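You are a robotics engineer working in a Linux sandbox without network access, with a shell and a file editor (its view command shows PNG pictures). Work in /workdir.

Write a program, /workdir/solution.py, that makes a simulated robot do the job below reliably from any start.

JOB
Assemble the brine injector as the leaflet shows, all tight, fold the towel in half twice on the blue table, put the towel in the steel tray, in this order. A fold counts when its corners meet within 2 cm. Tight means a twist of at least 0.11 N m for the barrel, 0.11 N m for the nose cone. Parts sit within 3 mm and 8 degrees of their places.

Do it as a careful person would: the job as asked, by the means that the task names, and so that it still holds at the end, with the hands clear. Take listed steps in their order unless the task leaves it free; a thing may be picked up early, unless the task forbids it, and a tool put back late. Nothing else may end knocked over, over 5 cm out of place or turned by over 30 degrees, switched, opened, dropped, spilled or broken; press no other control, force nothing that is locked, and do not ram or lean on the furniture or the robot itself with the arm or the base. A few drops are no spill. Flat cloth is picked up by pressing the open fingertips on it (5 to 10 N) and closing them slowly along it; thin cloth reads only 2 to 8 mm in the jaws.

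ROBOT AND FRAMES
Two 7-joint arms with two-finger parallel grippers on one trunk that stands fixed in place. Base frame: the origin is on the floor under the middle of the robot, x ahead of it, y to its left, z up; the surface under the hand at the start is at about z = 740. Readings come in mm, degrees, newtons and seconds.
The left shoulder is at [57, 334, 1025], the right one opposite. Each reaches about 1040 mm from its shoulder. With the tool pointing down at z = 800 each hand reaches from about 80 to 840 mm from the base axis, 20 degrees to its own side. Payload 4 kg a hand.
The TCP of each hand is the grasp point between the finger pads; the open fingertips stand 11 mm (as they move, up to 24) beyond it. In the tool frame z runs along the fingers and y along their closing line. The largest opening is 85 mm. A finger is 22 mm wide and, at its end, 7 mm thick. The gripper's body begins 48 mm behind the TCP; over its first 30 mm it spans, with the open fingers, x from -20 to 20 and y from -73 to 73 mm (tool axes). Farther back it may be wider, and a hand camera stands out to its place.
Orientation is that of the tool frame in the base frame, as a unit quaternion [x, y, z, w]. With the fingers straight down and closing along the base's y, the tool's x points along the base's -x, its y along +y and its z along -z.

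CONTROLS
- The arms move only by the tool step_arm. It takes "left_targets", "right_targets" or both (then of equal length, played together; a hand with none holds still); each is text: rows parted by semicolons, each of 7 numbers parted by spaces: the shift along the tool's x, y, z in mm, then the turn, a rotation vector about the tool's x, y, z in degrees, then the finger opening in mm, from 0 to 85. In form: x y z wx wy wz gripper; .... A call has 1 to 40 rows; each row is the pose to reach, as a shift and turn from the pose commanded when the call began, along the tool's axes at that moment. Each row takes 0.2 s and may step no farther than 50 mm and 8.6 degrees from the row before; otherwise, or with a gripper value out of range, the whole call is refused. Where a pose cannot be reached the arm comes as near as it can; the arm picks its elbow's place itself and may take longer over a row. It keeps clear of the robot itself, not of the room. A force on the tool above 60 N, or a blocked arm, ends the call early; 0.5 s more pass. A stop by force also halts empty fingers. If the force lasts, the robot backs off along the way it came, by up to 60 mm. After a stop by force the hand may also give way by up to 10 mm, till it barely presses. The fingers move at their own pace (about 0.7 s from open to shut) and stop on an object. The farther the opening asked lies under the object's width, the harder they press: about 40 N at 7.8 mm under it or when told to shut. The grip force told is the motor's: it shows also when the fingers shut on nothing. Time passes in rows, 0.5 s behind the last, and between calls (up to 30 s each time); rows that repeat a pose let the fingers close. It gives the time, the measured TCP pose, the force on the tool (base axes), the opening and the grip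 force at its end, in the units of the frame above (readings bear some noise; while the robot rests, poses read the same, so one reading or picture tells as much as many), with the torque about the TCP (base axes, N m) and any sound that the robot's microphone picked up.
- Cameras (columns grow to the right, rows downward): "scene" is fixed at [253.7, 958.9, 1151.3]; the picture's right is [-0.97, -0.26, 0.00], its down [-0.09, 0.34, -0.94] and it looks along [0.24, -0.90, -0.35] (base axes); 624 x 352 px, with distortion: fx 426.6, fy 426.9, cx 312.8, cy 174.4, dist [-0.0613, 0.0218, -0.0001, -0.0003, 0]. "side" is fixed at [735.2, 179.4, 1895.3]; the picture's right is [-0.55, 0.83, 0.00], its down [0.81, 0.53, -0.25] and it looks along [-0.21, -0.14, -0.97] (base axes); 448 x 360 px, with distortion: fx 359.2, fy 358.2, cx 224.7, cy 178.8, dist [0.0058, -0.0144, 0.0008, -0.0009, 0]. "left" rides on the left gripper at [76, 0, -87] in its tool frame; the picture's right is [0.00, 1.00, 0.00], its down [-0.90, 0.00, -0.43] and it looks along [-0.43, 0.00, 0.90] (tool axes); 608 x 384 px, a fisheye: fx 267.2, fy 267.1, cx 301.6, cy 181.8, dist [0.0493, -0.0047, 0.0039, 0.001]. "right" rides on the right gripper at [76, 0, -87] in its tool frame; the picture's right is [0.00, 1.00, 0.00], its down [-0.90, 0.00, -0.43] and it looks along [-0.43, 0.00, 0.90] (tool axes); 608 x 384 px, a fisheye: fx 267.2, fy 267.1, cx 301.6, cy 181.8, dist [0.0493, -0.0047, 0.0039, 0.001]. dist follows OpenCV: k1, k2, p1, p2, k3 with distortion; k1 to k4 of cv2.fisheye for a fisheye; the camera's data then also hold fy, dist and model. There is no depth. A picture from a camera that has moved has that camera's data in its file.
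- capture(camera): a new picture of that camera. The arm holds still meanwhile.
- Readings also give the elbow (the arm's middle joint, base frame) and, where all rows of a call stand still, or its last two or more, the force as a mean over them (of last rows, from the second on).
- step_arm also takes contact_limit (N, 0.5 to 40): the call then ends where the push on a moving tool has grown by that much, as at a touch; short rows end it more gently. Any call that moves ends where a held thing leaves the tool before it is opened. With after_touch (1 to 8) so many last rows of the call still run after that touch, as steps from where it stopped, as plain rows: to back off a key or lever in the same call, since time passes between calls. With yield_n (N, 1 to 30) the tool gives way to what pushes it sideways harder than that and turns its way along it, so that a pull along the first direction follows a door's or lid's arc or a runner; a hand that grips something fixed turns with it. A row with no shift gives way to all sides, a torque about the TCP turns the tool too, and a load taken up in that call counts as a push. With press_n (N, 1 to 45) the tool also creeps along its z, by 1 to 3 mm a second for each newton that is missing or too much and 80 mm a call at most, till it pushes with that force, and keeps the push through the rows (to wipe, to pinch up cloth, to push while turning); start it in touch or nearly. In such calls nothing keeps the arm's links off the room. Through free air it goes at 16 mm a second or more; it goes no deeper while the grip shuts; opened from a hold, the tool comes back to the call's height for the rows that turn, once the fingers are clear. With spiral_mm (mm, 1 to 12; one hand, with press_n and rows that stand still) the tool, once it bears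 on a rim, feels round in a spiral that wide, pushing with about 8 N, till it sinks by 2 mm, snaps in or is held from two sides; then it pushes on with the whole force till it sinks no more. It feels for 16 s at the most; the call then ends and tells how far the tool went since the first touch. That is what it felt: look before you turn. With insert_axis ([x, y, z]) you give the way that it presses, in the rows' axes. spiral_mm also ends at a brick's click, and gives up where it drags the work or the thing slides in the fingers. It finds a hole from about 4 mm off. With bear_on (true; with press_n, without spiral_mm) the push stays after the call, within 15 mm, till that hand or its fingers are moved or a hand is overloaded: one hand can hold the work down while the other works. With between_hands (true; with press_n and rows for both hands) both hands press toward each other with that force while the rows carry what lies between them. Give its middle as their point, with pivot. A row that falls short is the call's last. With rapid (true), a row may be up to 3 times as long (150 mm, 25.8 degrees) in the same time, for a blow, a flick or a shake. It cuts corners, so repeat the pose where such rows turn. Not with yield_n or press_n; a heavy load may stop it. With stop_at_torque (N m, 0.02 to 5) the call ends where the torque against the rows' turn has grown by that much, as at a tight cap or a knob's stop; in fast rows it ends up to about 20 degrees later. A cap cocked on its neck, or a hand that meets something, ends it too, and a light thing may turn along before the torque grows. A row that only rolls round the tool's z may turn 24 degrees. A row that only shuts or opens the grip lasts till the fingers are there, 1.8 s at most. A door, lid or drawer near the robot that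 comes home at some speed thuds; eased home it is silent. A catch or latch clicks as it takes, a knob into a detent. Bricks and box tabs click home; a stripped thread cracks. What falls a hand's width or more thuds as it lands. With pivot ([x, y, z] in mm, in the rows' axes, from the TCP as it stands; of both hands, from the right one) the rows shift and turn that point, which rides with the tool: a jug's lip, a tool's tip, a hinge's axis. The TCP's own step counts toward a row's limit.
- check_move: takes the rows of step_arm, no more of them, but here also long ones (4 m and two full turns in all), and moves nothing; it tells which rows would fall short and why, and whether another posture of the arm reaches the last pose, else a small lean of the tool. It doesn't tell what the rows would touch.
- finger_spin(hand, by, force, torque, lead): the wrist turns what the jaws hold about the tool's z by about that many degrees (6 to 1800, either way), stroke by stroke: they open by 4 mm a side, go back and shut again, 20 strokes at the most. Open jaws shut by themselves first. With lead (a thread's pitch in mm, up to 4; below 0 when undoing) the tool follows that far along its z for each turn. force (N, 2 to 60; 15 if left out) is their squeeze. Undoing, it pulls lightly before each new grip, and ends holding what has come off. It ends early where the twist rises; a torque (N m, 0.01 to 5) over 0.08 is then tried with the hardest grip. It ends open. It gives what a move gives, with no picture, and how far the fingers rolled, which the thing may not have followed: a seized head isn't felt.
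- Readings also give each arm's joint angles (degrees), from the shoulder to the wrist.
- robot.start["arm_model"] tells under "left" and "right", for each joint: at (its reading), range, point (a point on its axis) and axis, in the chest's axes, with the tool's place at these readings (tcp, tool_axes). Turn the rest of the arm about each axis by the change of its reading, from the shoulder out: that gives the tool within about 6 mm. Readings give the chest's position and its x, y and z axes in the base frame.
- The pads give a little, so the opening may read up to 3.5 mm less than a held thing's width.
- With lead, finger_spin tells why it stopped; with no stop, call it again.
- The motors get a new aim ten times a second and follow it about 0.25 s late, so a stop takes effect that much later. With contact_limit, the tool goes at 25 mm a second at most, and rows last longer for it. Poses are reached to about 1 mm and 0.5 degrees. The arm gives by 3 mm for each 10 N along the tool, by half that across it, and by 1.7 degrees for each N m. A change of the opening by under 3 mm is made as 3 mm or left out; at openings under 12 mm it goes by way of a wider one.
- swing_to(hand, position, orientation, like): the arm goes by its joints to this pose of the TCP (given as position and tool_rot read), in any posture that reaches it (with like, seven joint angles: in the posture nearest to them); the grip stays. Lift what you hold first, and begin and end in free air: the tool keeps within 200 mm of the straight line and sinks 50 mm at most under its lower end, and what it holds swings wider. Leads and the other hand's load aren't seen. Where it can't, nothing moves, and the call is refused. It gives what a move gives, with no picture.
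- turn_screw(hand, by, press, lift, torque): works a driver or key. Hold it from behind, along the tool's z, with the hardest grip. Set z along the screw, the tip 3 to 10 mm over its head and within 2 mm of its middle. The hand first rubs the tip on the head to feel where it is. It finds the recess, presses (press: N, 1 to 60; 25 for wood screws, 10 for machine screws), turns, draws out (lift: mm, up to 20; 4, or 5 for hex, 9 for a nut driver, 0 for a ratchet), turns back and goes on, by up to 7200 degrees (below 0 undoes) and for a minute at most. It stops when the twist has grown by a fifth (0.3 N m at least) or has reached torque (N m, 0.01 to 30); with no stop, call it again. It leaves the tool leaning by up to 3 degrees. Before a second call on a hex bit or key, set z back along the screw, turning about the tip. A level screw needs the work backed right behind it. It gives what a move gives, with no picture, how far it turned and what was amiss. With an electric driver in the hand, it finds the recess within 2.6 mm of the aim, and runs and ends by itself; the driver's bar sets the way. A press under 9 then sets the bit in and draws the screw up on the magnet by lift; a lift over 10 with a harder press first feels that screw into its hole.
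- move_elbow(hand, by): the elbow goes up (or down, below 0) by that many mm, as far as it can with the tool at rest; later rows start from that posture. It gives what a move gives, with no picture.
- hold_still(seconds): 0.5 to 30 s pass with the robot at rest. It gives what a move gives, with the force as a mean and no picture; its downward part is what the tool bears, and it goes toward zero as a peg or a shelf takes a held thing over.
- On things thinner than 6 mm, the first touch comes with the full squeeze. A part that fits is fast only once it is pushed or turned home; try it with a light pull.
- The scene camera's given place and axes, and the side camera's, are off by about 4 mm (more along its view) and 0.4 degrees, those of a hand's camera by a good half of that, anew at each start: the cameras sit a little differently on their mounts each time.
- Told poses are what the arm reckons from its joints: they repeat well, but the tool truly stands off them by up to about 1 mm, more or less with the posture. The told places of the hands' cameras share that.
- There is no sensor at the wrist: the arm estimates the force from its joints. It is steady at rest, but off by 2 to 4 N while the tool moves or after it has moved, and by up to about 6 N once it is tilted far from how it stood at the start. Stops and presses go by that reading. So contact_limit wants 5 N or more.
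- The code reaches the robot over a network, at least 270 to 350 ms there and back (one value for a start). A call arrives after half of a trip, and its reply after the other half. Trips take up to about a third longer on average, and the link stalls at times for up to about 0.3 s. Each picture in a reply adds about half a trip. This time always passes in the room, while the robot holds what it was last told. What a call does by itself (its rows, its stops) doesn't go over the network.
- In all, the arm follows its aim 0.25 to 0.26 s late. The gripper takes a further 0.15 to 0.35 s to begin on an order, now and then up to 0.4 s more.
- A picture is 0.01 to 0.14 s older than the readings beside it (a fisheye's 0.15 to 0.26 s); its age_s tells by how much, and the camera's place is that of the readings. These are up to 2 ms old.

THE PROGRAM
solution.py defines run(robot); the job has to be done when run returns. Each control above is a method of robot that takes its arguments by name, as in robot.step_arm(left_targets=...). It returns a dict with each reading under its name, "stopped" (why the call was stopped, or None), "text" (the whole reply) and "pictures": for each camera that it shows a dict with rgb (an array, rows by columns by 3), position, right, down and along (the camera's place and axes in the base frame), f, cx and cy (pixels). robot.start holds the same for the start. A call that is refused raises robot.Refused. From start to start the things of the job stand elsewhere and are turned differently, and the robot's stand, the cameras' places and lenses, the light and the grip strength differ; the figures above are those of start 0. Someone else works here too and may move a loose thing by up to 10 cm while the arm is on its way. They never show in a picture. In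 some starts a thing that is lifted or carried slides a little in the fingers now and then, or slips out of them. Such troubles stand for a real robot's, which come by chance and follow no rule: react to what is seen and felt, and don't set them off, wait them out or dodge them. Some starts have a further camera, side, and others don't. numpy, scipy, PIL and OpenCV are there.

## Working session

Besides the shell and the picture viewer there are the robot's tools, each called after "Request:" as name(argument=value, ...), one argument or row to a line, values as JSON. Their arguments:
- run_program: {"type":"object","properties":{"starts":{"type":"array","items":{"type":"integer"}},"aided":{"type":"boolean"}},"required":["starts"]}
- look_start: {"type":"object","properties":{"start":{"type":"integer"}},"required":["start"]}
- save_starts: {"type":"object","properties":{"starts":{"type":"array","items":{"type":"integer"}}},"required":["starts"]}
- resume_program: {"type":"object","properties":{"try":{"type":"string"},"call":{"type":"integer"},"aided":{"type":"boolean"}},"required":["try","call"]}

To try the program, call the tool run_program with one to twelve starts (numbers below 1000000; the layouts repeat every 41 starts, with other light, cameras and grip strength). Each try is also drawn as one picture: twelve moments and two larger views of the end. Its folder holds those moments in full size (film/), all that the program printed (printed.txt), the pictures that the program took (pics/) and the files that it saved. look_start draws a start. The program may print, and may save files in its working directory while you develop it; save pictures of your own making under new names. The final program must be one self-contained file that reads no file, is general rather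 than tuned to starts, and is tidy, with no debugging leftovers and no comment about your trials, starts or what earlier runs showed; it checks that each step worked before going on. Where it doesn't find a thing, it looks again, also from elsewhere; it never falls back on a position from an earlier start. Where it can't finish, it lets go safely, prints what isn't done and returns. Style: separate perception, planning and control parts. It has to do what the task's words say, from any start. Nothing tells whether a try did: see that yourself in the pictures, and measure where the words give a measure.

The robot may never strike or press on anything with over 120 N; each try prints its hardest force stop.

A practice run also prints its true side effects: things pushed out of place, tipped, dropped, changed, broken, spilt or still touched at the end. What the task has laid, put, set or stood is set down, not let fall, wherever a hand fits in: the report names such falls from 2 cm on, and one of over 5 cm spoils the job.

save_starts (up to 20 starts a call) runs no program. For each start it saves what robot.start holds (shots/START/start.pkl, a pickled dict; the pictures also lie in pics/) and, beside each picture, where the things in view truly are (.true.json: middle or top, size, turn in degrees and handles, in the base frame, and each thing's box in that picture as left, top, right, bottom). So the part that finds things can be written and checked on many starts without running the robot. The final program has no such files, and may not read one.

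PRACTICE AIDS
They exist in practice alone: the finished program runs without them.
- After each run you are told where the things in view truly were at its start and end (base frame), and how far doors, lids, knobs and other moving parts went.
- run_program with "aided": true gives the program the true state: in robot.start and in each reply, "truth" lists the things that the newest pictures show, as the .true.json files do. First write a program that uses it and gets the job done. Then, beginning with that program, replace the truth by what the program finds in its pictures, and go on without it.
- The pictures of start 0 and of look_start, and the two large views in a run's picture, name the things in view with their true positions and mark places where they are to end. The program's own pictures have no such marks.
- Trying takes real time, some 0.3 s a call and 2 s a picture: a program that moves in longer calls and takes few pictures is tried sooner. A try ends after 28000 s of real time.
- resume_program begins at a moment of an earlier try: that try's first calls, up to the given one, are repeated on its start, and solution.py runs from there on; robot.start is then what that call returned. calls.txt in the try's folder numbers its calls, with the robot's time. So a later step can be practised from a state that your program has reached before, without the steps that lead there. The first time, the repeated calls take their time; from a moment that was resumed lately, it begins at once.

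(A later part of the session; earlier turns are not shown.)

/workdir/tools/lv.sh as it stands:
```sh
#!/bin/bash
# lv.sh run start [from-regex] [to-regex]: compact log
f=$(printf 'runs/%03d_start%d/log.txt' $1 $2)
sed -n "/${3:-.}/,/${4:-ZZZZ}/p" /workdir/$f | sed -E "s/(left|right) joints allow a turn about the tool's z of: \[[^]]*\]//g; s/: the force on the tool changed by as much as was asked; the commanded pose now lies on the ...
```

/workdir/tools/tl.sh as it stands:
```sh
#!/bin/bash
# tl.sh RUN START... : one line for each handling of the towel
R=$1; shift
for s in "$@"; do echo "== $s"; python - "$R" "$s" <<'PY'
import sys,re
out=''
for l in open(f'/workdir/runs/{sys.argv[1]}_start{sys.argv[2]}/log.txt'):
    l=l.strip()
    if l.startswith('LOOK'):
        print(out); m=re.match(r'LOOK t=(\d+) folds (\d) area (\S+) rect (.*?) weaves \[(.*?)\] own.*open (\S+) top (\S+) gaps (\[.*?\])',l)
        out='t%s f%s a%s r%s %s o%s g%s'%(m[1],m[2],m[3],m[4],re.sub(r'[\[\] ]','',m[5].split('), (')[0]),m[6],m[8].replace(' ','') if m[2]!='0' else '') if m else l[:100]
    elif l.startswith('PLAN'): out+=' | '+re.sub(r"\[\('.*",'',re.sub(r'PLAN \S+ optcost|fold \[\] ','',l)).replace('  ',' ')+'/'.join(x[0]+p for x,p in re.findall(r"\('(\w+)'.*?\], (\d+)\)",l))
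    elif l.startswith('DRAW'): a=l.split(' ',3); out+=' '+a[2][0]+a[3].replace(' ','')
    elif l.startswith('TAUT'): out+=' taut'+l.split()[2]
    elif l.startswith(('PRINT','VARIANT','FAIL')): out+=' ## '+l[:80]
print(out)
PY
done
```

```bash
cd /workdir && tools/lv.sh 20 124 "===== needle guard seat" | grep -E "^(STEP|SEEN|HELD|MOUTH|INSERT|CAUGHT|FELT|PRINT|TAKEN|SEATED|HUNT|SEARCH|FAIL| bottom.*TOUCH)|stopped|78 N" | cut -c1-300 | head -90
```

```text
STEP cpu 0.7 left needle guard seat (0, 70) hold [-21.3 0. 46.4] costs [2.2 2.3 0.9] open 27.0 27.0 pick z [ 0.1 0.3 -0.9] place z [ 0.8 0.5 -0.3]
SEEN needle guard [419. 288.7 756.9] [-0.3 -0.9 -0. ] scores 0.88 0.84 truth [418.0, 289.0, 757.0] t90 y160 z[749.0, 765.0]
TAKEN width 14.1
HELD needle guard [ 581.4 172. 1008.1] [-0. -0. 1.] change [-1.2 0.5 0. ] [-0. -0.2 -0.2] off [ -0.1 -2.1 -13.5] known [0.69, 0.75, 0.43, 0.0] cpu 0.2 truth [580.0, 172.0, 1007.0] t1 y-128 z[980.0, 1033.0]
MOUTH [581.5 170. 968. ]
 #322 t=842.1 l [564. 157.5 971. ] F[ 2.7 -4.6 3.5] w14.1 cl6.1 rows 23 q2 stopped in row 15 (left hand) TOUCH 
 bottom [582. 169.8 185.8] TOUCH
CAUGHT
FELT None
INSERT False [580. 169. 232.5]
HELD needle guard [ 582.1 171.5 1006.2] [ 0. -0. 1.] change [-0.3 -0.2 0.7] [ 0. -0.2 -0. ] off [ -0.9 -1.3 -11.9] known [0.69, 0.72, 0.51, 0.0] cpu 0.2 truth [581.0, 171.0, 1004.0] t1 y-127 z[978.0, 1031.0]
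MOUTH [581.2 170.2 967.9]
 #334 t=879.9 l [563.1 157.9 971.1] F[ 1.6 -3.6 2.5] w14.1 cl6.1 rows 23 q2 stopped in row 14 (left hand) TOUCH 
 bottom [581.9 170.1 185.7] TOUCH
CAUGHT
FELT None
INSERT False [578.6 168.6 232.4]
PRINT At the needle guard: the needle guard does not go on
STEP cpu 0.4 left needle guard seat (0, 24) hold [-15.6 0. 30.7] costs [2.4 1.3 0.8] open 27.0 27.0 pick z [-0. -0.9 -0.4] place z [ 0.4 0. -0.9]
SEEN needle guard [485.9 468.7 746.7] [ 0. -1. 0.] scores 0.84 0.79 truth [485.0, 467.0, 747.0] t89 y179 z[737.0, 756.0]
TAKEN width 12.8
HELD needle guard [ 582.4 171.4 1006. ] [ 0. -0. 1.] change [-0.6 0.4 1. ] [ 0. 0.6 -0.1] off [ -1.1 -0.7 -10.7] known [0.71, 0.89, 0.63, 0.88] cpu 0.2 truth [582.0, 171.0, 1005.0] t179 y160 z[978.0, 1031.0]
MOUTH [581. 170.8 968.8]
 #364 t=967.6 l [ 565. 169.6 1001.5] F[ 1.8 -0.5 2.6] w12.8 cl6.0 rows 8 q0 stopped in row 8 (left hand) TOUCH 
 bottom [581.7 170.9 230.4] TOUCH
CAUGHT
FELT None
INSERT False [578.3 169.9 232. ]
HELD needle guard [ 581.6 171. 1006.4] [-0. 0. 1.] change [-0.5 0.1 -0.4] [ 0. -0. -0.] off [ -0.9 -0.4 -10.8] known [0.73, 0.88, 0.72, 0.9] cpu 0.2 truth [581.0, 171.0, 1005.0] t180 y160 z[979.0, 1032.0]
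MOUTH [580.7 170.4 969.1]
 #374 t=997.3 l [ 565. 168.3 1001.7] F[ 1.9 -0.8 1.5] w12.8 cl6.0 rows 8 q0 stopped in row 8 (left hand) TOUCH 
 bottom [582. 169.7 231.1] TOUCH
CAUGHT
FELT None
INSERT False [578.3 169.6 232.7]
 #380 t=1026.9 l [485.6 469.9 764.4] F[ 0.2 -1.6 3.4] w13.2 cl6.0 rows 8 q1 stopped in row 8 (left hand) TOUCH 
PRINT At the needle guard: the needle guard does not go on
STEP cpu 0.3 left needle guard seat (0, 90) hold [-19.6 0. 38.6] costs [2.5 1.5 0.9] open 27.0 27.0 pick z [-0. 0. -1.] place z [0.8 0.5 0. ]
SEEN needle guard [486.8 473.7 748.4] [0. 1. 0.1] scores 0.81 0.87 truth [487.0, 473.0, 747.0] t89 y178 z[737.0, 756.0]
STEP cpu 0.4 left needle guard seat (0, 90) hold [-19.6 0. 18.8] costs [2.5 0.8 0.9] open 27.0 27.0 pick z [ 0. 0.1 -1. ] place z [0.8 0.5 0. ]
SEEN needle guard [487.1 473.8 748.9] [0. 1. 0.1] scores 0.82 0.91 truth [487.0, 473.0, 747.0] t89 y178 z[737.0, 756.0]
TAKEN width 12.8
HELD needle guard [ 583.5 173.6 1009. ] [-0.1 -0.1 1. ] change [-2.7 0.7 2.9] [-0.1 -5.6 0.1] off [ -4.5 -5.1 -13.5] known [0.68, 0.85, 0.52, 0.0] cpu 1.4 truth [582.0, 173.0, 1007.0] t6 y-124 z[980.0, 1034.0]
MOUTH None
HELD needle guard [ 581.3 171.1 1005.6] [-0. -0. 1.] change [ 0.4 0.2 -0.4] [-0. -0. -0.] off [ -0.2 -1.1 -10.1] known [0.7, 0.83, 0.49, 0.0] cpu 1.5 truth [580.0, 171.0, 1004.0] t0 y-124 z[978.0, 1031.0]
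MOUTH [581.2 170.1 969. ]
 #410 t=1086.6 l [563.4 156.9 944.5] F[ 1.2 -6.4 3.9] w12.8 cl6.1 rows 23 q2 stopped in row 16 (left hand) TOUCH 
 bottom [582.4 170.2 185.9] TOUCH
CAUGHT
FELT None
INSERT False [579.9 168.8 233.6]
 #423 t=1133.3 l [485.8 473.4 768.4] F[0.3 0.3 1.3] w12.8 cl6.0 rows 8 q1 stopped in row 8 (left hand) TOUCH 
PRINT At the needle guard: the needle guard does not go on
STEP cpu 0.4 left needle guard seat (0, 24) hold [-15.6 0. 30.7] costs [2.4 1.3 0.8] open 27.0 27.0 pick z [-0. -0.9 -0.4] place z [ 0.4 0. -0.9]
SEEN needle guard [486.8 469.6 745.5] [-0. -1. 0.] scores 0.72 0.55 truth [486.0, 467.0, 747.0] t89 y178 z[737.0, 756.0]
STEP cpu 0.4 left needle guard seat (0, 24) hold [-15.6 0. 30.7] costs [2.4 2.5 0.8] open 27.0 27.0 pick z [-0. -0.9 -0.4] place z [ 0.4 0. -0.9]
SEEN needle guard [486.2 468.8 747. ] [ 0. -1. 0.] scores 0.71 0.70 truth [486.0, 467.0, 747.0] t89 y178 z[737.0, 756.0]
TAKEN width 12.8
HELD needle guard [ 583.8 172. 1005.6] [0. 0. 1.] change [-1.3 0.1 1.2] [ 0. 0.3 -0. ] off [ -2.7 -0.9 -10.1] known [0.68, 0.8, 0.65, 0.9] cpu 0.2 truth [583.0, 172.0, 1004.0] t179 y160 z[977.0, 1031.0]
HELD needle guard [ 581.7 171.6 1004.8] [ 0. -0. 1.] change [-0.1 -0. 0.6] [ 0. 0.4 -0. ] off [-0.7 -0.6 -9.1] known [0.67, 0.84, 0.66, 0.91] cpu 0.2 truth [581.0, 171.0, 1003.0] t179 y160 z[976.0, 1030.0]
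MOUTH [580.7 171.1 969.1]
 #450 t=1184.6 l [ 563.6 170.6 1001.7] F[ 1.8 -1.6 1.5] w12.8 cl6.0 rows 8 q0 stopped in row 8 (left hand) TOUCH 
 bottom [581.4 171.4 230.2] TOUCH
CAUGHT
FELT None
INSERT False [581.6 169.7 231.6]
HELD needle guard [ 581.3 171.7 1006.5] [-0. 0. 1.] change [ 0.3 0. -0.1] [-0. -0.3 0. ] off [ -0.6 -0.7 -11.1] known [0.68, 0.85, 0.74, 0.89] cpu 0.2 truth [581.0, 171.0, 1005.0] t180 y160 z[978.0, 1031.0]
MOUTH [580.8 170.9 968.9]
 #460 t=1214.4 l [ 563.7 169.6 1001.9] F[ 1.1 -0.4 2.3] w12.8 cl6.0 rows 8 q0 stopped in row 7 (left hand) TOUCH 
 bottom [581.3 170.6 230.4] TOUCH
CAUGHT
FELT None
INSERT False [579.5 168.2 232.1]
 #464 t=1236.9 l [571.5 218.4 986.2] F[ 0.7 -0.1 2.7] w12.8 rows 17 q11 stops so far: 1, the hardest at 78 N stopped in row 4 (left hand): the force on the tool passed its limit at 78 N (the readings are from after the stop); the commanded pose is now the measured one 
FAIL Traceback (most recent call last):
 raise Bump(f"an arm was stopped on its way: {stopped}")
<run_path>.Bump: an arm was stopped on its way: stopped in row 4 (left hand): the force on the tool passed its limit at 78 N (the readings are from after the stop); the commanded pose is now the measured one
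PRINT FAIL <run_path>.Bump: an arm was stopped on its way: stopped in row 4 (left hand): the force on the tool passed its limit at 78 N (the readings are from after the stop); the commanded pose is now the measured one
 #465 t=1243.8 l [571.5 218.3 876.2] F[1.5 0.9 2.8] w12.8 cl6.0 rows 40 q17 stops so far: 1, the hardest at 78 N stopped in row 30 (left hand) TOUCH 
 #466 t=1245.8 l [571. 218.9 876.9] F[0.3 2.5 4.2] w24.8 rows 3 q0 heard: thud stops so far: 1, the hardest at 78 N 
 #467 t=1251.4 l [558.8 219.9 980. ] F[ 2.1 -0.6 1.1] w24.8 cl10 rows 23 q15 stops so far: 1, the hardest at 78 N 
 #468 t=1256.7 r [ 631.5 -12.8 1024.6] F[-1.8 -1.9 -0.9] w85.3 cl10 rows 22 q6 stops so far: 1, the hardest at 78 N 
```

```bash
cd /workdir && grep -n "def matched" -A14 src/*.py; grep -n "def upended" -A5 src/*.py; grep -n "class StandViews" -A62 src/g_parts.py; tools/lv.sh 20 124 "#455 " | cut -c1-250 | head -24
```

```text
src/h_plan2.py:186:def matched(part, old, new):
src/h_plan2.py-187-    """Of the poses in which the part looks as at the new one, that nearest to the old."""
src/h_plan2.py-188-    if part.wings:
src/h_plan2.py-189-        return min(likenesses(part, new), key=lambda pose: old.gap(pose)[1])
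src/h_plan2.py-190-    axis = new.R[:, 2] * (np.sign(new.R[:, 2] @ old.R[:, 2]) if part.either_way_up or part.ends_known else 1)
src/h_plan2.py-191-    R = align(old.R[:, 2], axis) @ old.R
src/h_plan2.py-192-    return Pose(new @ part.shape.middle - R @ part.shape.middle, R)
src/h_plan2.py-193-
src/h_plan2.py-194-
src/h_plan2.py-195-def seat_pose(part, stand):
src/h_plan2.py-196-    return stand.pose @ Pose(vec(part.place, 0, part.seat))
src/h_plan2.py-197-
src/h_plan2.py-198-
src/h_plan2.py-199-def seat_station(planner, arm, part):
src/h_plan2.py-200-    """The hand had best not look along the same line as its helper."""
src/g_parts.py:84:def upended(part, pose):
src/g_parts.py-85-    return pose @ Pose(part.shape.height * Z, turn(Y, 180))
src/g_parts.py-86-
src/g_parts.py-87-
src/g_parts.py-88-def match(evidence, body, reaches):
src/g_parts.py-89-    """Fit a part's body to the views within its play; returns how well they then bear it out."""
206:class StandViews:
207-    """Pictures of the stand from the working hand and the helping hand, their cameras set right by what is known there."""
208-
209-    def __init__(self, views, things, part, pose):
210-        self.part, stand, bearer = part, things["stand"], things[part.bearer]
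211-        self.target = stand if bearer is stand else bearer.at(bearer.pose, (0.6, 0.6, 0.8, 0.15, 0.15, 0))
212-        cover = Body(Shape(*(Box(piece.vertices.min(0) - 1.5, piece.vertices.max(0) + 1.5) for piece in part.pieces)), pose)
213-        self.cameras = list(zip(views[::-1], (loose_mount(1.5, 0.2), loose_mount(0.7, 0.1))))
214-        self.others = [body for name, body in things.items() if name not in ("table", "table top", "board", part.name)]
215-        self.known = [Sighting(view, body, mount, [*view.hiding, cover, *(b for b in self.others if b is not own)], spacing, weight)
216-                      for view, mount in self.cameras
217-                      for body, own, spacing, weight in ((self.target, bearer, 1.0, 1.0), (stand, stand, 3.0, 0.15))]
218-        fit(self.known, (7, 5, 3, 2))
219-
220-    def mouth(self):
221-        """Where the part's lower end first meets what takes it."""
222-        part = self.part
223-        return self.target.pose @ (vec(part.place, 0, part.entry) if part.bearer == "stand" else self.target.shape.height * Z)
224-
225-    def sightings(self, body, steady=False):
226-        return [Sighting(view, body, Body(None, mount.pose, frame=mount.frame) if steady else mount, [*view.hiding, *self.others], 0.8)
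227-                for view, mount in self.cameras]
228-
229-    def best_fit(self, guesses, reaches):
230-        """Of these (body, doubt) the one that fits best, moved on to its outline, and its support less its doubt."""
231-        return max(((body, fit(self.sightings(body, True), reaches) - doubt) for body, doubt in guesses), key=lambda found: found[1])
232-
233-    def held(self, pose, tool):
234-        """The held part near the pose that it should have. It may have slid or swung between the pads."""
235-        part, pads = self.part, tool @ Pose(12 * Z)
236-        if part.sheer:
237-            return part.at(pose)
238-        body, support = self.best_fit([(part.at(pose, (2, 0.5, 2, 0.3, 0.45, 0.45), pads), 0)], (3.5, 2.5, 2, 1.5))
239-        if support < 0.62:
240-            slides = [pads @ Pose(vec(x, 0, z), turn(Y, swing)) @ pads.inverse() for x, z, swing in itertools.chain(
241-                lattice((-5, 0, 5), (-5, 0, 5, 10), [0]), lattice([0], (0, 6), (-30, -20, -10, 10, 20, 30)))]
242-            slid = self.best_fit([(part.at(slide @ pose, (3, 0.5, 3, 0.3, 2, 0.6), pads), 0.1) for slide in slides], (6, 4, 2.5, 1.5))
243-            body, support = max((body, support), slid, key=lambda found: found[1])
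244-        if support < 0.27:
245-            return part.at(pose)
246-        fit(self.known + self.sightings(body), (2, 1.5))
247-        wrong_way = sum(ends_agree(part, body, view, view.hiding) for view, _ in self.cameras) < -0.6
248-        return part.at(upended(part, body.pose)) if wrong_way else body
249-
250-    def seated(self, pose):
251-        """The part on the stand at or above this pose, and its support."""
252-        guesses = [(self.part.at(pose.shifted(rise * Z), (0.7, 0.7, 3, 0.2, 0.2, 1)), rise / 150) for rise in (0, 5, 10)]
253-        return self.best_fit(guesses, (4, 2.5, 2, 1.5))
 #455 t=1207.3 l [ 563.9 170.7 1011.6] F[ 1.6 -1.1 1.1] w12.8 cl8 rows 6 q5 
 bottom [581.6 171.5 240. ] 
 #456 v095_left_needle-guard-align.pkl
 #457 v096_right_needle-guard-align.pkl
HELD needle guard [ 581.3 171.7 1006.5] [-0. 0. 1.] change [ 0.3 0. -0.1] [-0. -0.3 0. ] off [ -0.6 -0.7 -11.1] known [0.68, 0.85, 0.74, 0.89] cpu 0.2 truth [581.0, 171.0, 1005.0] t180 y160 z[978.0, 1031.0]
MOUTH [580.8 170.9 968.9]
 #458 t=1210.5 l [ 563.5 170.3 1006.2] F[ 1.1 -0.7 1.1] w12.8 cl6.25 rows 4 q0 
 bottom [580.8 171.4 234.5] 
 #459 t=1212.0 l [ 563.6 170. 1002.4] F[ 0.8 -1.2 1.4] w12.8 cl6.25 rows 3 q0 
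 bottom [580.9 171. 230.7] 
 #460 t=1214.4 l [ 563.7 169.6 1001.9] F[ 1.1 -0.4 2.3] w12.8 cl6.0 rows 8 q0 stopped in row 7 (left hand) TOUCH 
 bottom [581.3 170.6 230.4] TOUCH
CAUGHT
 #461 t=1231.8 l [ 563.7 168.1 1001.3] F[ 2.1 -0.5 7.8] w12.8 {'press_n': 8, 'spiral_mm': 3.5, 'insert_axis': [0.420206070866126, -0.0009625178345950107, 0.9074281963696468]} rows 2 q1 the left tool went since the first touch: [-0.9, -1.3, 0.0] 
FELT None
 #462 t=1233.3 l [ 562. 167.4 1003.7] F[ 2. -0.7 0.3] w12.8 rows 3 q1 
INSERT False [579.5 168.2 232.1]
 #464 t=1236.9 l [571.5 218.4 986.2] F[ 0.7 -0.1 2.7] w12.8 rows 17 q11 stops so far: 1, the hardest at 78 N stopped in row 4 (left hand): the force on the tool passed its limit at 78 N (the readings are from after the stop); the commanded pose is no
FAIL Traceback (most recent call last):
 File "solution.py", line 2791, in carry_out
 return self.fit(step.part, step.place) if step.kind == "seat" else self.set_down(step, step.place)
 ~~~~~~~~^^^^^^^^^^^^^^^^^^^^^^^
 File "solution.py", line 2878, in fit
 raise Trouble(f"the {part.name} does not go on")
```

```bash
cd /workdir && for s in 132 156; do echo == $s; tools/lv.sh 20 $s "===== needle guard seat" "===== wide" | grep -E "^(STEP|SEEN|HELD|MOUTH|INSERT|CAUGHT|FELT|PRINT|TAKEN|SEATED|HUNT|FAIL| bottom.*TOUCH)|left the|heard" | cut -c1-260 | head -48; done; grep -h "SEATED needle \[" runs/020*/log.txt | cut -c1-150
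```

```text
== 132
STEP cpu 0.5 left needle guard seat (0, 90) hold [-19.6 0. 32.8] costs [2.5 1.6 0.7] open 27.0 27.0 pick z [ 0. 0. -1.] place z [ 1. 0.3 -0. ]
SEEN needle guard [532.2 193.8 746.6] [1. 0.2 0. ] scores 0.89 0.91 truth [533.0, 195.0, 747.0] t89 y99 z[737.0, 756.0]
STEP cpu 0.4 left needle guard seat (0, -70) hold [21.3 0. 46.4] costs [2.2 1.9 0.7] open 27.0 27.0 pick z [-0.3 -0.1 -0.9] place z [ 0.9 0.2 -0.3]
SEEN needle guard [531.5 193.8 746.9] [-1. -0.2 -0. ] scores 0.89 0.86 truth [533.0, 195.0, 747.0] t89 y99 z[737.0, 756.0]
STEP cpu 0.3 left needle guard seat (0, 90) hold [-19.6 0. 32.8] costs [2.5 1.6 0.7] open 27.0 27.0 pick z [ 0. 0. -1.] place z [ 1. 0.3 -0. ]
SEEN needle guard [532.3 193.9 746.8] [1. 0.2 0. ] scores 0.89 0.91 truth [533.0, 195.0, 747.0] t89 y99 z[737.0, 756.0]
STEP cpu 0.4 left needle guard seat (0, -70) hold [21.3 0. 46.4] costs [2.2 1.7 0.7] open 27.0 27.0 pick z [-0.3 -0.1 -0.9] place z [ 0.9 0.2 -0.3]
SEEN needle guard [531.6 193.8 747. ] [-1. -0.2 -0. ] scores 0.89 0.88 truth [533.0, 195.0, 747.0] t89 y99 z[737.0, 756.0]
STEP cpu 0.3 left needle guard seat (0, 90) hold [-19.6 0. 32.8] costs [2.5 1.6 0.7] open 27.0 27.0 pick z [ 0. 0. -1.] place z [ 1. 0.3 -0. ]
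SEEN needle guard [532.1 193.7 746.1] [1. 0.2 0. ] scores 0.90 0.94 truth [533.0, 195.0, 747.0] t89 y99 z[737.0, 756.0]
STEP cpu 0.4 left needle guard seat (0, -70) hold [21.3 0. 46.4] costs [2.2 2.2 0.7] open 27.0 27.0 pick z [-0.3 -0.1 -1. ] place z [ 0.9 0.2 -0.3]
SEEN needle guard [531.6 193.9 747. ] [-1. -0.2 -0. ] scores 0.87 0.85 truth [533.0, 195.0, 747.0] t89 y99 z[737.0, 756.0]
PRINT At the needle guard: the needle guard does not stay in its place
STEP cpu 0.3 left needle guard seat (0, 90) hold [-19.6 0. 32.8] costs [2.5 1.6 0.7] open 27.0 27.0 pick z [ 0. 0. -1.] place z [ 1. 0.3 -0. ]
SEEN needle guard [531.9 193.8 746.8] [-1. -0.2 -0. ] scores 0.89 0.88 truth [533.0, 195.0, 747.0] t89 y99 z[737.0, 756.0]
TAKEN width 13.7
HELD needle guard [ 730.1 168.4 1006. ] [-0. 0. 1.] change [-0. -0.7 -0.3] [ 0. -0.4 -0.2] off [ 0.2 0.5 -10.4] known [0.73, 0.91, 0.42, 0.0] cpu 0.2 truth [730.0, 169.0, 1005.0] t179 y0 z[978.0, 1032.0]
MOUTH [730.6 168.9 969.1]
 bottom [732. 168.9 230.1] TOUCH
CAUGHT
FELT None
INSERT False [729. 167.9 232. ]
HELD needle guard [ 730.1 168.6 1006. ] [-0. -0. 1.] change [-0.2 0.3 -0.3] [-0. -0.1 0.1] off [ 0.3 0.1 -10.5] known [0.71, 0.92, 0.47, 0.0] cpu 0.2 truth [730.0, 169.0, 1005.0] t180 y-4 z[979.0, 1032.0]
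MOUTH [730.5 168.8 969.1]
 bottom [730.6 168.2 230.3] TOUCH
CAUGHT
FELT None
INSERT False [731.7 166.7 232.2]
PRINT At the needle guard: the needle guard does not go on
STEP cpu 0.4 left needle guard seat (0, 24) hold [-15.6 0. 30.7] costs [2.4 1.4 0.7] open 27.0 27.0 pick z [-0. -0.9 -0.4] place z [ 0.4 -0. -0.9]
SEEN needle guard [517.2 179. 746.8] [0. 1. 0.] scores 1.00 1.00 truth [517.0, 180.0, 747.0] t89 y178 z[737.0, 756.0]
TAKEN width 12.8
 #360 swing_to t=995.4 l [ 642.3 188.4 1077.8] F[-1.8 -0.4 1.2] w0.0 q35 heard: thud, thud stopped (left hand): the held thing left the tool; the commanded pose is now the measured one dq 2
PRINT At the needle guard: the left hand lost what it held
HUNT needle guard [ 642.3 188.4 1077.8] truth [451.0, 84.0, 748.0] t92 y-131 z[739.0, 757.0]
 #362 t=1001.4 l [591.4 189.5 930.2] F[-1.4 -0.7 2. ] w85.2 rows 23 q161 heard: thud, thud 
FAIL Traceback (most recent call last):
PRINT FAIL <run_path>.Failure: the needle guard is not to be found
== 156
STEP cpu 0.6 left needle guard seat (0, 24) hold [-15. 0. 29.3] costs [2.1 1.2 0.8] open 27.0 27.0 pick z [ 0.2 -0.9 -0.4] place z [ 0.4 -0. -0.9]
SEEN needle guard [313.6 337.8 747. ] [-0.1 1. -0. ] scores 0.84 0.80 truth [313.0, 337.0, 747.0] t90 y99 z[740.0, 754.0]
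TAKEN width 14.0
HELD needle guard [ 580. 170.8 1007.1] [-0. -0. 1.] change [-0.1 0.7 -0.8] [-0. -0.1 -0.1] off [ -0. 0.6 -11.6] known [0.65, 0.88, 0.72, 0.87] cpu 0.2 truth [580.0, 170.0, 1006.0] t1 y-180 z[979.0, 1032.0]
MOUTH [580.1 171.4 968.9]
 bottom [579.9 171.4 186.3] TOUCH
CAUGHT
FELT None
INSERT False [581.2 170.2 232.3]
HELD needle guard [ 581.1 170.8 1005.4] [ 0. -0. 1.] change [-0.6 0.2 0.6] [-0. 0.3 -0. ] off [-0.9 0.6 -9.9] known [0.75, 0.98, 0.67, 0.89] cpu 0.2 truth [581.0, 170.0, 1004.0] t1 y-180 z[978.0, 1031.0]
MOUTH [580. 171.4 969. ]
 bottom [580.6 170.4 185.9] TOUCH
CAUGHT
FELT None
INSERT False [577.4 169.4 232.6]
PRINT At the needle guard: the needle guard does not go on
STEP cpu 0.4 left needle guard seat (0, 90) hold [-19.6 0. 18.8] costs [2.5 1.5 1. ] open 27.0 27.0 pick z [ 0. -0. -1.] place z [0.9 0.5 0. ]
SEEN needle guard [425.6 155.4 746.8] [-0.7 -0.7 0. ] scores 0.91 0.96 truth [424.0, 154.0, 747.0] t89 y133 z[737.0, 756.0]
STEP cpu 0.4 left needle guard seat (0, 35) hold [-18.7 0. 27.4] costs [3.1 1.2 0.8] open 27.0 27.0 pick z [-0.6 -0.6 -0.6] place z [ 0.6 -0. -0.8]
SEEN needle guard [425.3 155.5 747. ] [-0.7 -0.7 0. ] scores 0.83 0.81 truth [424.0, 154.0, 747.0] t89 y133 z[737.0, 756.0]
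TAKEN width 12.8
HELD needle guard [ 580.9 171.2 1007.1] [0. 0. 1.] change [-1.1 0.6 -0.2] [ 0.1 0.7 -0.2] off [ -0. -0.3 -11.5] known [0.65, 0.94, 0.83, 0.88] cpu 0.2 truth [580.0, 171.0, 1005.0] t179 y156 z[978.0, 1032.0]
MOUTH [580.6 170.8 969.2]
 bottom [580.9 170.9 231.2] TOUCH
CAUGHT
FELT None
INSERT False [579. 169.4 233. ]
HELD needle guard [ 580. 171.2 1006.7] [0. 0. 1.] change [-0. 0.3 -0.2] [ 0. 0.3 -0.1] off [ 0.6 -0.3 -11.1] known [0.67, 0.94, 0.87, 0.87] cpu 0.2 truth [580.0, 170.0, 1004.0] t180 y156 z[978.0, 1031.0]
MOUTH [580.4 170.8 969.2]
 bottom [581. 170.7 231.5] TOUCH
CAUGHT
FELT None
INSERT False [577.9 170.3 232.5]
PRINT At the needle guard: the needle guard does not go on
STEP cpu 0.4 left needle guard seat (0, 90) hold [-19.6 0. 18.8] costs [2.5 1.5 1. ] open 27.0 27.0 pick z [-0. 0. -1.] place z [0.9 0.5 0. ]
SEEN needle guard [429.5 154.9 747. ] [-0.7 -0.7 -0. ] scores 0.95 0.92 truth [430.0, 155.0, 747.0] t89 y133 z[737.0, 756.0]
STEP cpu 0.3 left needle guard seat (0, 90) hold [-19.6 0. 18.8] costs [2.5 1.6 1. ] open 27.0 27.0 pick z [ 0. 0. -1.] place z [0.9 0.5 0. ]
SEEN needle guard [429.6 155. 747. ] [-0.7 -0.7 -0. ] scores 0.96 0.93 truth [430.0, 155.0, 747.0] t89 y133 z[737.0, 756.0]
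TAKEN width 12.8
HELD needle guard [ 580. 172.1 1007.7] [-0. -0. 1.] change [-1.7 1. 0.9] [-0. -0. 0.1] off [ -0. -1.4 -12. ] known [0.76, 0.94, 0.63, 0.0] cpu 0.2 truth [579.0, 171.0, 1007.0] t1 y-130 z[980.0, 1033.0]
MOUTH [580. 170.7 969.1]
 bottom [580.5 170.9 185.6] TOUCH
INSERT True [580.5 170.9 185.6]
 #378 t=1026.7 l [563.1 160.6 941.1] F[ 0.9 -1.6 14.2] w12.8 cl30 rows 9 q0 heard: snap 
SEATED needle guard [580.2 170.8 183.2] rise 2.1 sup 0.89 truth [580.0, 170.0, 950.0] t0 y-129 z[923.0, 976.0]
SEATED needle [581.1 170.4 167. ] rise -0.2 sup 0.62 truth [580.0, 170.0, 938.0] t0 y-171 z[907.0, 969.0]
SEATED needle [630.3 171.  167.8] rise 0.1 sup 0.45 truth [630.0, 170.0, 938.0] t0 y47 z[907.0, 969.0]
SEATED needle [579.6 218.3 167.1] rise -0.2 sup 0.57 truth [580.0, 219.0, 938.0] t0 y29 z[907.0, 969.0]
SEATED needle [530.2 121.1 166.6] rise -0.2 sup 0.60 truth [530.0, 121.0, 938.0] t0 y75 z[907.0, 969.0]
SEATED needle [629.4 218.9 166.9] rise -0.3 sup 0.46 truth [630.0, 219.0, 938.0] t0 y-67 z[907.0, 969.0]
SEATED needle [730.1 168.9 167.2] rise -0.1 sup 0.56 truth [730.0, 170.0, 938.0] t0 y34 z[907.0, 969.0]
SEATED needle [679.9 169.2 167.2] rise 0.0 sup 0.65 truth [680.0, 169.0, 938.0] t0 y-31 z[907.0, 969.0]
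SEATED needle [479.1 169.5 167.4] rise 0.0 sup 0.57 truth [480.0, 170.0, 938.0] t0 y-69 z[907.0, 969.0]
SEATED needle [630.2 220.1 167.2] rise -0.0 sup 0.59 truth [630.0, 220.0, 938.0] t0 y-93 z[907.0, 969.0]
SEATED needle [680.2 170.6 166.9] rise -0.2 sup 0.56 truth [680.0, 171.0, 938.0] t0 y-118 z[907.0, 969.0]
SEATED needle [580.1 171.4 167.3] rise 0.0 sup 0.57 truth [580.0, 171.0, 938.0] t0 y-34 z[907.0, 969.0]
```

```bash
cd /workdir && tools/lv.sh 20 136 "===== winged cap seat" | cut -c1-330 | head -30; tools/tl.sh 020 127 141 | cut -c1-250
```

```text
===== winged cap seat t=233
STEP cpu 3.0 left winged cap seat (90, 0) hold [ 0. 0. 25.2] costs [2.3 1.2 0. ] open 49.0 49.0 pick z [-0. 0. -1.] place z [ 0. 0. -1.]
 #106 check right hand would fall short: row 27 (row 27: joint 4 at its end (1 is at the shoulder); short by 15.0 mm and 256.0 degrees; another posture of the arm reaches the last pose)
 #107 check right hand would fall short: row 27 (row 27: joint 4 at its end (1 is at the shoulder); short by 15.0 mm and 256.0 degrees; another posture of the arm reaches the last pose)
REFUSED swing_to {'hand': 'right', 'position': [347.7589742837486, 30.59170606370772, 970.6], 'like': [111.8023650807549, 51.23043066690042, 27.66741110148604, 137.38601908159848, 104.09587462199227, 66.69113074564945, 171.29528138412525], 'orientation': [0.7298927136560595, 0.09698574414333941, 0.6709013847441314, -0.0879870668
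 #108 check right hand would fall short: row 27 (row 27: joint 4 at its end (1 is at the shoulder); short by 15.0 mm and 256.0 degrees; another posture of the arm reaches the last pose)
REFUSED swing_to {'hand': 'right', 'position': [347.7589742837486, 30.59170606370772, 970.6], 'like': [111.8023650807549, 51.23043066690042, 27.66741110148604, 137.38601908159848, 104.09587462199227, 66.69113074564945, 171.29528138412525], 'orientation': [0.7298927136560595, 0.09698574414333941, 0.6709013847441314, -0.0879870668
 #109 check right hand would fall short: row 27 (row 27: joint 4 at its end (1 is at the shoulder); short by 15.0 mm and 256.0 degrees; another posture of the arm reaches the last pose)
REFUSED swing_to {'hand': 'right', 'position': [347.7589742837486, 30.59170606370772, 970.6], 'like': [111.8023650807549, 51.23043066690042, 27.66741110148604, 137.38601908159848, 104.09587462199227, 66.69113074564945, 171.29528138412525], 'orientation': [0.7298927136560595, 0.09698574414333941, 0.6709013847441314, -0.0879870668
 #110 check right hand would fall short: row 27 (row 27: joint 4 at its end (1 is at the shoulder); short by 15.0 mm and 256.0 degrees; another posture of the arm reaches the last pose)
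REFUSED swing_to {'hand': 'right', 'position': [347.7589742837486, 30.59170606370772, 970.6], 'like': [111.8023650807549, 51.23043066690042, 27.66741110148604, 137.38601908159848, 104.09587462199227, 66.69113074564945, 171.29528138412525], 'orientation': [0.7298927136560595, 0.09698574414333941, 0.6709013847441314, -0.0879870668
 #111 check right hand would fall short: row 26 (row 26: joint 4 at its end (1 is at the shoulder); short by 18.0 mm and 257.0 degrees; another posture of the arm reaches the last pose)
 #112 check right hand would fall short: row 26 (row 26: joint 4 at its end (1 is at the shoulder); short by 18.0 mm and 257.0 degrees; another posture of the arm reaches the last pose)
REFUSED swing_to {'hand': 'right', 'position': [370.1995337653403, 58.7416845744126, 910.6], 'like': [101.03006467648697, 60.144420253208665, 18.363206253959817, 130.236284730619, 106.46163053535071, 73.363141993315, 168.45335681926798], 'orientation': [0.7298927136560595, 0.09698574414333941, 0.6709013847441314, -0.087987066851
 #113 check right hand would fall short: row 26 (row 26: joint 4 at its end (1 is at the shoulder); short by 18.0 mm and 257.0 degrees; another posture of the arm reaches the last pose)
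REFUSED swing_to {'hand': 'right', 'position': [370.1995337653403, 58.7416845744126, 910.6], 'like': [101.03006467648697, 60.144420253208665, 18.363206253959817, 130.236284730619, 106.46163053535071, 73.363141993315, 168.45335681926798], 'orientation': [0.7298927136560595, 0.09698574414333941, 0.6709013847441314, -0.087987066851
 #114 check right hand would fall short: row 27 (row 27: joint 4 at its end (1 is at the shoulder); short by 18.0 mm and 249.0 degrees; another posture of the arm reaches the last pose)
REFUSED swing_to {'hand': 'right', 'position': [347.7589742837486, 30.59170606370772, 970.6], 'like': [111.8023650807549, 51.23043066690042, 27.66741110148604, 137.38601908159848, 104.09587462199227, 66.69113074564945, 171.29528138412525], 'orientation': [0.7298927136560595, 0.09698574414333941, 0.6709013847441314, -0.0879870668
 #115 check right hand would fall short: row 27 (row 27: joint 4 at its end (1 is at the shoulder); short by 18.0 mm and 249.0 degrees; another posture of the arm reaches the last pose)
REFUSED swing_to {'hand': 'right', 'position': [347.7589742837486, 30.59170606370772, 970.6], 'like': [111.8023650807549, 51.23043066690042, 27.66741110148604, 137.38601908159848, 104.09587462199227, 66.69113074564945, 171.29528138412525], 'orientation': [0.7298927136560595, 0.09698574414333941, 0.6709013847441314, -0.0879870668
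 #116 check right hand would fall short: row 27 (row 27: joint 4 at its end (1 is at the shoulder); short by 9.0 mm and 262.0 degrees; another posture of the arm reaches the last pose)
REFUSED swing_to {'hand': 'right', 'position': [347.7589742837486, 30.59170606370772, 970.6], 'like': [111.8023650807549, 51.23043066690042, 27.66741110148604, 137.38601908159848, 104.09587462199227, 66.69113074564945, 171.29528138412525], 'orientation': [0.7298927136560595, 0.09698574414333941, 0.6709013847441314, -0.0879870668
 #117 check right hand would fall short: row 27 (row 27: joint 4 at its end (1 is at the shoulder); short by 9.0 mm and 262.0 degrees; another posture of the arm reaches the last pose)
REFUSED swing_to {'hand': 'right', 'position': [347.7589742837486, 30.59170606370772, 970.6], 'like': [111.8023650807549, 51.23043066690042, 27.66741110148604, 137.38601908159848, 104.09587462199227, 66.69113074564945, 171.29528138412525], 'orientation': [0.7298927136560595, 0.09698574414333941, 0.6709013847441314, -0.0879870668
 #118 check right hand would fall short: row 27 (row 27: joint 4 at its end (1 is at the shoulder); short by 9.0 mm and 262.0 degrees; another posture of the arm reaches the last pose)
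REFUSED swing_to {'hand': 'right', 'position': [347.7589742837486, 30.59170606370772, 970.6], 'like': [111.8023650807549, 51.23043066690042, 27.66741110148604, 137.38601908159848, 104.09587462199227, 66.69113074564945, 171.29528138412525], 'orientation': [0.7298927136560595, 0.09698574414333941, 0.6709013847441314, -0.0879870668
 #119 check right hand would fall short: row 27 (row 27: joint 4 at its end (1 is at the shoulder); short by 9.0 mm and 262.0 degrees; another posture of the arm reaches the last pose)
REFUSED swing_to {'hand': 'right', 'position': [347.7589742837486, 30.59170606370772, 970.6], 'like': [111.8023650807549, 51.23043066690042, 27.66741110148604, 137.38601908159848, 104.09587462199227, 66.69113074564945, 171.29528138412525], 'orientation': [0.7298927136560595, 0.09698574414333941, 0.6709013847441314, -0.0879870668
 #120 check right hand would fall short: row 27 (row 27: joint 4 at its end (1 is at the shoulder); short by 15.0 mm and 274.0 degrees; another posture of the arm reaches the last pose)
 #121 check right hand would fall short: row 27 (row 27: joint 4 at its end (1 is at the shoulder); short by 15.0 mm and 274.0 degrees; another posture of the arm reaches the last pose)
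== 127
 ## PRINT At the return spring: the left hand lost what it held ## PRINT At the barrel: the thread of the barrel does not take ## PRINT assembled at 1136
t1143 f0 a0.26 r153 147 0 (1,1,1,0.1,0.0,0.0,0.0) o0.25 g |  45.8 span -150 drop 305 lean 30 - front -93 way 0 r14/l0 T[2.0,2.3] T[2.0,2.3] taut307 T[2.0,2.3] T[2.0,2.3]
t1230 f0 a0.30 r57 246 0  o0.34 g |  50.7 span -193 drop 305 lean 30 - front 24 way 0 r0/l0 F[2.3,0.8]
t1286 f0 a0.32 r98 59 0 (3,2,2,0.0,0.1,0.0,0.2 o0.35 g |  42.7 span -183 drop 305 lean 30 - front 29 way 0 r14/l0 T[3.2,4.8] T[3.2,3.2] taut234 T[3.2,3.2] T[3.2,3.2]
t1363 f0 a0.39 r73 135 0 (5,3,2,0.2,0.1,0.0,0.0) o0.38 g |  59.7 span 0 drop 390 lean 0 - front -158 way -90 l0 T[7.5] T[7.5] T[7.5]
t1420 f0 a0.51 r366 166 0 (20,8,4,0.4,0.1,0.0,0.4) o0.47 g |  51.9 span -344 drop 305 lean 30 - front 5 way 0 r0/l0 T[4.0,2.3] T[4.0,2.3] taut309 T[4.0,2.3] T[4.0,2.3]
t1506 f0 a0.53 r197 194 0 (15,4,4,0.6,0.1,0.2,0.1) o0.51 g |  40.4 span 139 drop 333 lean 0 - front 61 way 60 r0/l14 T[4.0,2.0] T[4.0,2.3] T[4.0,2.3]
t1568 f0 a0.45 r280 153 0 (3,3,1,0.0,0.0,0.4,0.0) o0.44 g |  52.1 span -231 drop 305 lean 30 - front -20 way 0 r0/l0 T[5.2,2.3] T[5.2,2.9] taut253 T[2.3,2.9] T[2.9,2.9]
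t1639 f0 a0.66 r243 284 0 (26,7,6,0.8,0.2,0.8,0.2 o0.65 g |  15.9 span 227 drop 264 lean 30 - front -3 way 0 r0/l0 T[2.0,2.0] T[2.0,2.0] T[2.0,2.0]
t1678 f0 a0.87 r271 339 0 (37,8,6,0.9,0.1,1.0,0.0) o0.83 g |  13.8 span 305 drop 247 lean 30 SPREAD front 180 way 180 l0/r14 T[2.3,2.3] T[2.3,2.3] T[2.3,2.3] T[2.3,2.3]
t1727 f0 a1.02 r298 355 0 (56,8,7,0.6,1.0,0.6,1.0) o0.97 g |  -17.6 fold [290. 175.] span 254 drop 159 lean 30 - front 88 way 90 l0/r0 T[2.0,2.3] T[2.0,2.3] T[2.0,2.0]
t1772 f1 a0.54 r183 303 15 (21,3,7,0.0,1.0,0.0,0.3) o0.51 g[9,64,242,251,290,299] ## PRINT fold 1  seen False true 64 in 0.00 |  -1.4 span 251 drop 272 lean 30 - front 91 way 90 l26/r14 T[5.2,4.4] T[4.8,4.0] T[4.8,4.8]
t1838 f0 a0.29 r99 311 0 (7,7,1,0.0,0.2,0.7,0.0) o0.27 g |  51.0 span -168 drop 305 lean 30 - front -45 way 0 r14/l0 F[0.0,6.8]
t1913 f0 a0.28 r99 297 0 (7,1,7,0.9,0.0,0.0,0.2) o0.26 g |  35.5 span 248 drop 308 lean 30 - front 91 way 90 l26/r14 T[7.5,4.0] T[7.2,4.0] T[6.8,4.0]
t1990 f0 a0.31 r126 288 0 (4,2,3,0.1,0.0,0.1,0.0) o0.3 g |  55.3 span -119 drop 305 lean 30 - front 71 way 0 r14/l14 T[2.0,6.4] T[2.0,6.4] taut129 T[2.0,6.0] T[2.0,6.0]
t2060 f0 a0.27 r227 122 0 (3,2,2,0.4,0.0,0.2,0.1 o0.27 g |  53.6 span -181 drop 305 lean 30 - front -35 way 0 r14/l0 T[2.0,4.8] T[2.0,4.8] taut258 T[2.0,4.4] T[2.0,4.4]
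t2126 f0 a0.25 r70 275 0 (5,2,3,0.1,0.1,0.2,0.1 o0.26 g |  51.3 span -216 drop 305 lean 55 - front 14 way 0 r14/l0 T[2.0,5.6] T[2.0,5.6] taut208 T[2.0,5.2] T[2.0,3.2]
t2198 f0 a0.45 r159 303 0 (17,6,4,0.6,0.0,0.6,0.4) o0.44 g |  47.3 span 214 drop 286 lean 0 - front -7 way 0 r0/l14 T[3.6,2.3] T[3.6,2.3] T[3.6,2.3]
t2247 f0 a0.33 r117 305 0 (6,6,1,0.0,0.1,0.0,0.5) o0.31 g |  47.9 span -129 drop 305 lean 30 - front -141 way 180 l14/r0 F[0.0,2.9]
t2298 f0 a0.33 r117 304 0 (6,1,6,0.0,0.8,0.0,0.0) o0.31 g |  30.3 span 212 drop 313 lean 55 SPREAD front 3 way 90 r14/l14 T[4.0,6.4] T[3.6,4.8] T[3.6,4.4] T[3.6,4.8]
t2373 f0 a0.30 r112 295 0 (4,4,1,0.0,0.2,0.0,0.6 o0.29 g |  48.6 span -120 drop 305 lean 30 - front -74 way 0 r14/l14 T[2.3,4.8] T[2.3,4.4] taut180
t2483 f0 a0.25 r120 176 0 (2,1,2,0.2,0.0,0.0,0.0 o0.24 g |  39.0 span -154 drop 305 lean 30 - front -5 way 0 r14/l0 T[2.9,4.8] T[2.9,4.8] taut268 T[2.9,3.2] T[2.9,3.2] ## FAIL Traceback (most recent call last): ## PRINT FAIL <run_path>.Failure: the t
== 141
 ## PRINT assembled at 872
t879 f0 a0.27 r158 158 0  o0.24 g |  38.5 span -163 drop 305 lean 30 - front 54 way 0 r0/l14 T[7.6,2.4] T[7.2,2.4] taut309 T[6.8,2.4] T[4.4,2.4]
t938 f0 a0.47 r110 181 0 (18,6,5,0.5,0.0,0.8,0.0) o0.45 g |  20.2 span 220 drop 321 lean 0 - front -47 way 0 r0/l14 T[2.4,2.8] T[2.4,2.8] T[2.4,2.8]
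t981 f0 a0.71 r252 287 0 (33,6,6,0.9,0.0,0.7,0.4) o0.67 g |  13.7 span 221 drop 313 lean 0 - front 84 way 0 r0/l14 T[2.4,2.4] T[2.4,2.4] T[2.4,2.4]
t1025 f0 a0.85 r311 271 0 (43,7,7,1.0,0.4,0.3,0.9) o0.79 g |  4.4 span 250 drop 308 lean 0 - front 1 way 0 r0/l0 T[2.4,2.4] T[2.4,2.4] T[2.4,2.4]
t1067 f0 a0.95 r324 300 0 (43,7,7,1.0,0.0,0.8,0.9) o0.89 g |  9.4 span 253 drop 308 lean 0 - front -1 way 0 r0/l0 T[2.4,2.4] T[2.4,2.4] T[2.4,2.4]
t1109 f0 a0.96 r325 300 0 (44,8,7,1.0,0.2,1.0,0.8) o0.91 g |  11.2 fold [290. 175.] span 256 drop 159 lean 0 - front 177 way 180 l14/r0 F[0.0,2.4]
t1146 f0 a0.90 r313 298 0 (37,7,7,1.0,0.0,0.9,0.7) o0.85 g |  14.8 span 251 drop 308 lean 0 - front -6 way 0 r0/l0 F[2.4,0.0]
t1178 f0 a0.94 r323 300 0 (41,7,7,0.9,0.0,0.8,0.7) o0.88 g |  23.8 span 214 drop 313 lean 0 - front -1 way 0 r0/l0 T[2.0,2.4] T[2.0,2.4] T[2.0,2.4]
t1224 f0 a0.94 r319 300 0 (44,7,7,1.0,0.3,0.8,0.8) o0.88 g |  12.5 fold [290. 175.] span 255 drop 159 lean 0 - front -178 way 180 l14/r0 T[2.8,2.4] T[2.4,2.4] T[2.4,2.4]
t1260 f1 a0.53 r176 313 27 (24,4,7,0.5,1.0,0.0,0.4) o0.51 g[21,31,275,294,297,316] ## PRINT fold 1  seen False true 32 in 0.00 |  8.7 span 252 drop 308 lean 30 - front -176 way 180 l26/r0 F[0.0,3.2]
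t1309 f0 a0.51 r172 309 0 (24,4,7,0.5,0.9,0.1,0.4) o0.49 g |  12.6 span 251 drop 308 lean 0 SPREAD front 1 way 0 r0/l0 T[3.2,2.4] T[3.2,2.4] T[3.2,2.4] T[3.2,2.4]
t1362 f0 a0.48 r181 300 0 (17,4,7,0.9,0.4,0.4,0.0) o0.46 g |  9.8 span 215 drop 313 lean 30 - front 7 way 0 r0/l0 T[2.4,3.6] T[2.4,3.2] T[2.4,3.2]
t1407 f0 a0.46 r161 299 0 (6,3,2,0.4,0.1,0.1,0.0 o0.45 g |  28.9 span -157 drop 305 lean 0 - front 0 way 0 r14/l0 T[3.2,2.4] T[3.2,2.4] taut308 T[3.2,2.4] T[3.6,2.4]
t1481 f0 a0.63 r249 320 0 (18,6,5,0.8,0.0,0.8,0.0 o0.61 g |  16.9 span 176 drop 321 lean 30 - front -59 way 0 r0/l0 T[2.4,2.4] T[2.4,2.4] T[2.4,2.4]
t1524 f0 a0.95 r330 296 0 (51,8,7,1.0,0.5,0.9,0.9) o0.9 g |  -16.2 fold [290. 175.] span 253 drop 159 lean 30 - front -174 way 180 l0/r0 T[2.4,2.4] T[2.4,2.4] T[2.4,2.4]
t1562 f1 a0.54 r181 304 13 (21,3,7,0.0,1.0,0.2,0.4) o0.51 g[8,11,285,293,295,303] ## PRINT fold 1  seen True true 11 in 0.00 |  1.7 fold [175. 145.] span 139 drop 114 lean 0 - front 88 way 60 r0/l14 T[4.0,4.0] ## PRINT even True [[115.0, 113.0], [121
t1616 f2 a0.29 r161 186 24 (9,3,3,0.0,0.5,0.0,0.4) o0.27 g[12,15,17,18,22,29] ## PRINT fold 2  seen False true 29 in 0.00 |  37.4 span -108 drop 305 lean 0 - front -64 way 0 r14/l14 T[3.2,2.0] T[3.2,2.0] taut132 T[3.2,2.0] T[3.2,2.0]
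t1697 f0 a0.42 r229 217 0 (9,4,4,0.0,0.4,0.3,0.0) o0.4 g |  41.9 span -168 drop 305 lean 30 - front -64 way 0 r14/l0 T[6.4,2.4] T[6.4,2.4] taut171 T[6.0,2.4] T[4.8,2.4]
t1772 f0 a0.32 r157 225 0 (1,1,1,0.0,0.1,0.0,0.0 o0.3 g |  34.1 span -206 drop 305 lean 0 - front -34 way 0 r0/l0 T[4.4,3.2] T[4.4,3.2] taut258 T[4.4,3.2] T[4.4,3.2]
t1824 f0 a0.32 r131 237 0 (4,4,1,0.2,0.0,0.3,0.0) o0.31 g |  44.7 span -177 drop 305 lean 30 - front 48 way 0 r14/l0 F[4.8,0.0]
t1859 f0 a0.33 r130 240 0 (3,3,1,0.2,0.0,0.3,0.0) o0.31 g |  38.4 span -239 drop 305 lean 0 - front -14 way 0 r0/l0 T[2.8,3.2] T[2.8,3.2] taut307 T[2.8,3.2] T[2.8,3.2]
t1908 f0 a0.32 r118 269 0 (2,2,1,0.1,0.1,0.1,0.0 o0.31 g |  45.7 span -169 drop 305 lean 30 - front 11 way 0 r14/l0 T[3.2,2.4] T[3.2,2.4] taut306 T[3.2,2.4] T[3.2,2.4]
t1960 f0 a0.53 r211 334 0 (20,7,4,0.5,0.0,0.8,0.2 o0.51 g |  21.4 span 217 drop 321 lean 0 - front 32 way 0 r0/l0 T[2.4,2.4] T[2.4,2.4] T[2.4,2.4]
t2005 f0 a0.84 r254 349 0 (43,8,6,0.5,0.9,1.0,0.6) o0.78 g |  12.1 span 216 drop 313 lean 30 - front -91 way 0 r14/l0 T[2.4,2.4] T[2.4,2.4] T[2.4,2.4]
t2083 f0 a0.76 r313 252 0 (39,7,6,0.9,0.4,0.8,0.8) o0.71 g |  12.6 span 212 drop 313 lean 0 - front 0 way 0 r0/l0 T[2.4,2.0] T[2.4,2.0] T[2.4,2.0]
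t2137 f0 a0.90 r326 296 0 (43,7,7,0.9,0.3,0.8,0.8) o0.84 g |  17.2 span 212 drop 313 lean 30 - front 5 way 0 r0/l0 T[2.4,2.4] T[2.4,2.4] T[2.4,2.4]
t2187 f0 a0.97 r331 300 0 (49,7,7,1.0,0.0,0.9,0.8) o0.91 g |  -14.3 fold [290. 175.] span 255 drop 159 lean 30 - front -178 way -120 l0/r0 T[2.4,2.4] T[2.4,2.4] T[2.4,2.4]
t2226 f1 a0.54 r184 305 13 (20,3,7,0.0,0.9,0.4,0.2) o0.51 g[3,57,249,253,294,298] ## PRINT fold 1  seen True true 55 in 0.00 |  1.6 fold [175. 145.] span 139 drop 114 lean 30 - front 149 way 180 l26/r0 T[4.0,3.6] ## PRINT even False [[102.0, 102.0], 
t2264 f1 a0.52 r181 299 13 (20,3,7,0.0,0.9,0.4,0.1) o0.5 g[5,60,238,240,282,285] ## PRINT fold 1  seen True true 57 in 0.00 |  4.5 fold [175. 145.] span 139 drop 114 lean 30 - front -35 way 0 r0/l14 T[4.0,3.6] ## PRINT even False [[123.0, 120.0], [98
t2308 f1 a0.51 r179 291 18 (18,3,7,0.0,0.8,0.4,0.1) o0.48 g[8,62,219,224,264,270] ## PRINT fold 1  seen False true 59 in 0.00 |  11.0 span 248 drop 272 lean 30 - front -127 way 180 l0/r0 T[3.6,3.2] T[3.2,3.2] T[3.2,2.8]
t2354 f0 a0.26 r93 304 0 (6,6,1,0.0,0.2,0.6,0.0) o0.26 g |  33.3 span 215 drop 321 lean 30 - front -1 way 0 r0/l0 T[4.4,4.0] T[4.0,4.0] T[4.0,4.0] ## FAIL Traceback (most recent call last): ## PRINT FAIL <run_path>.Failure: the towel could not be fol
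```

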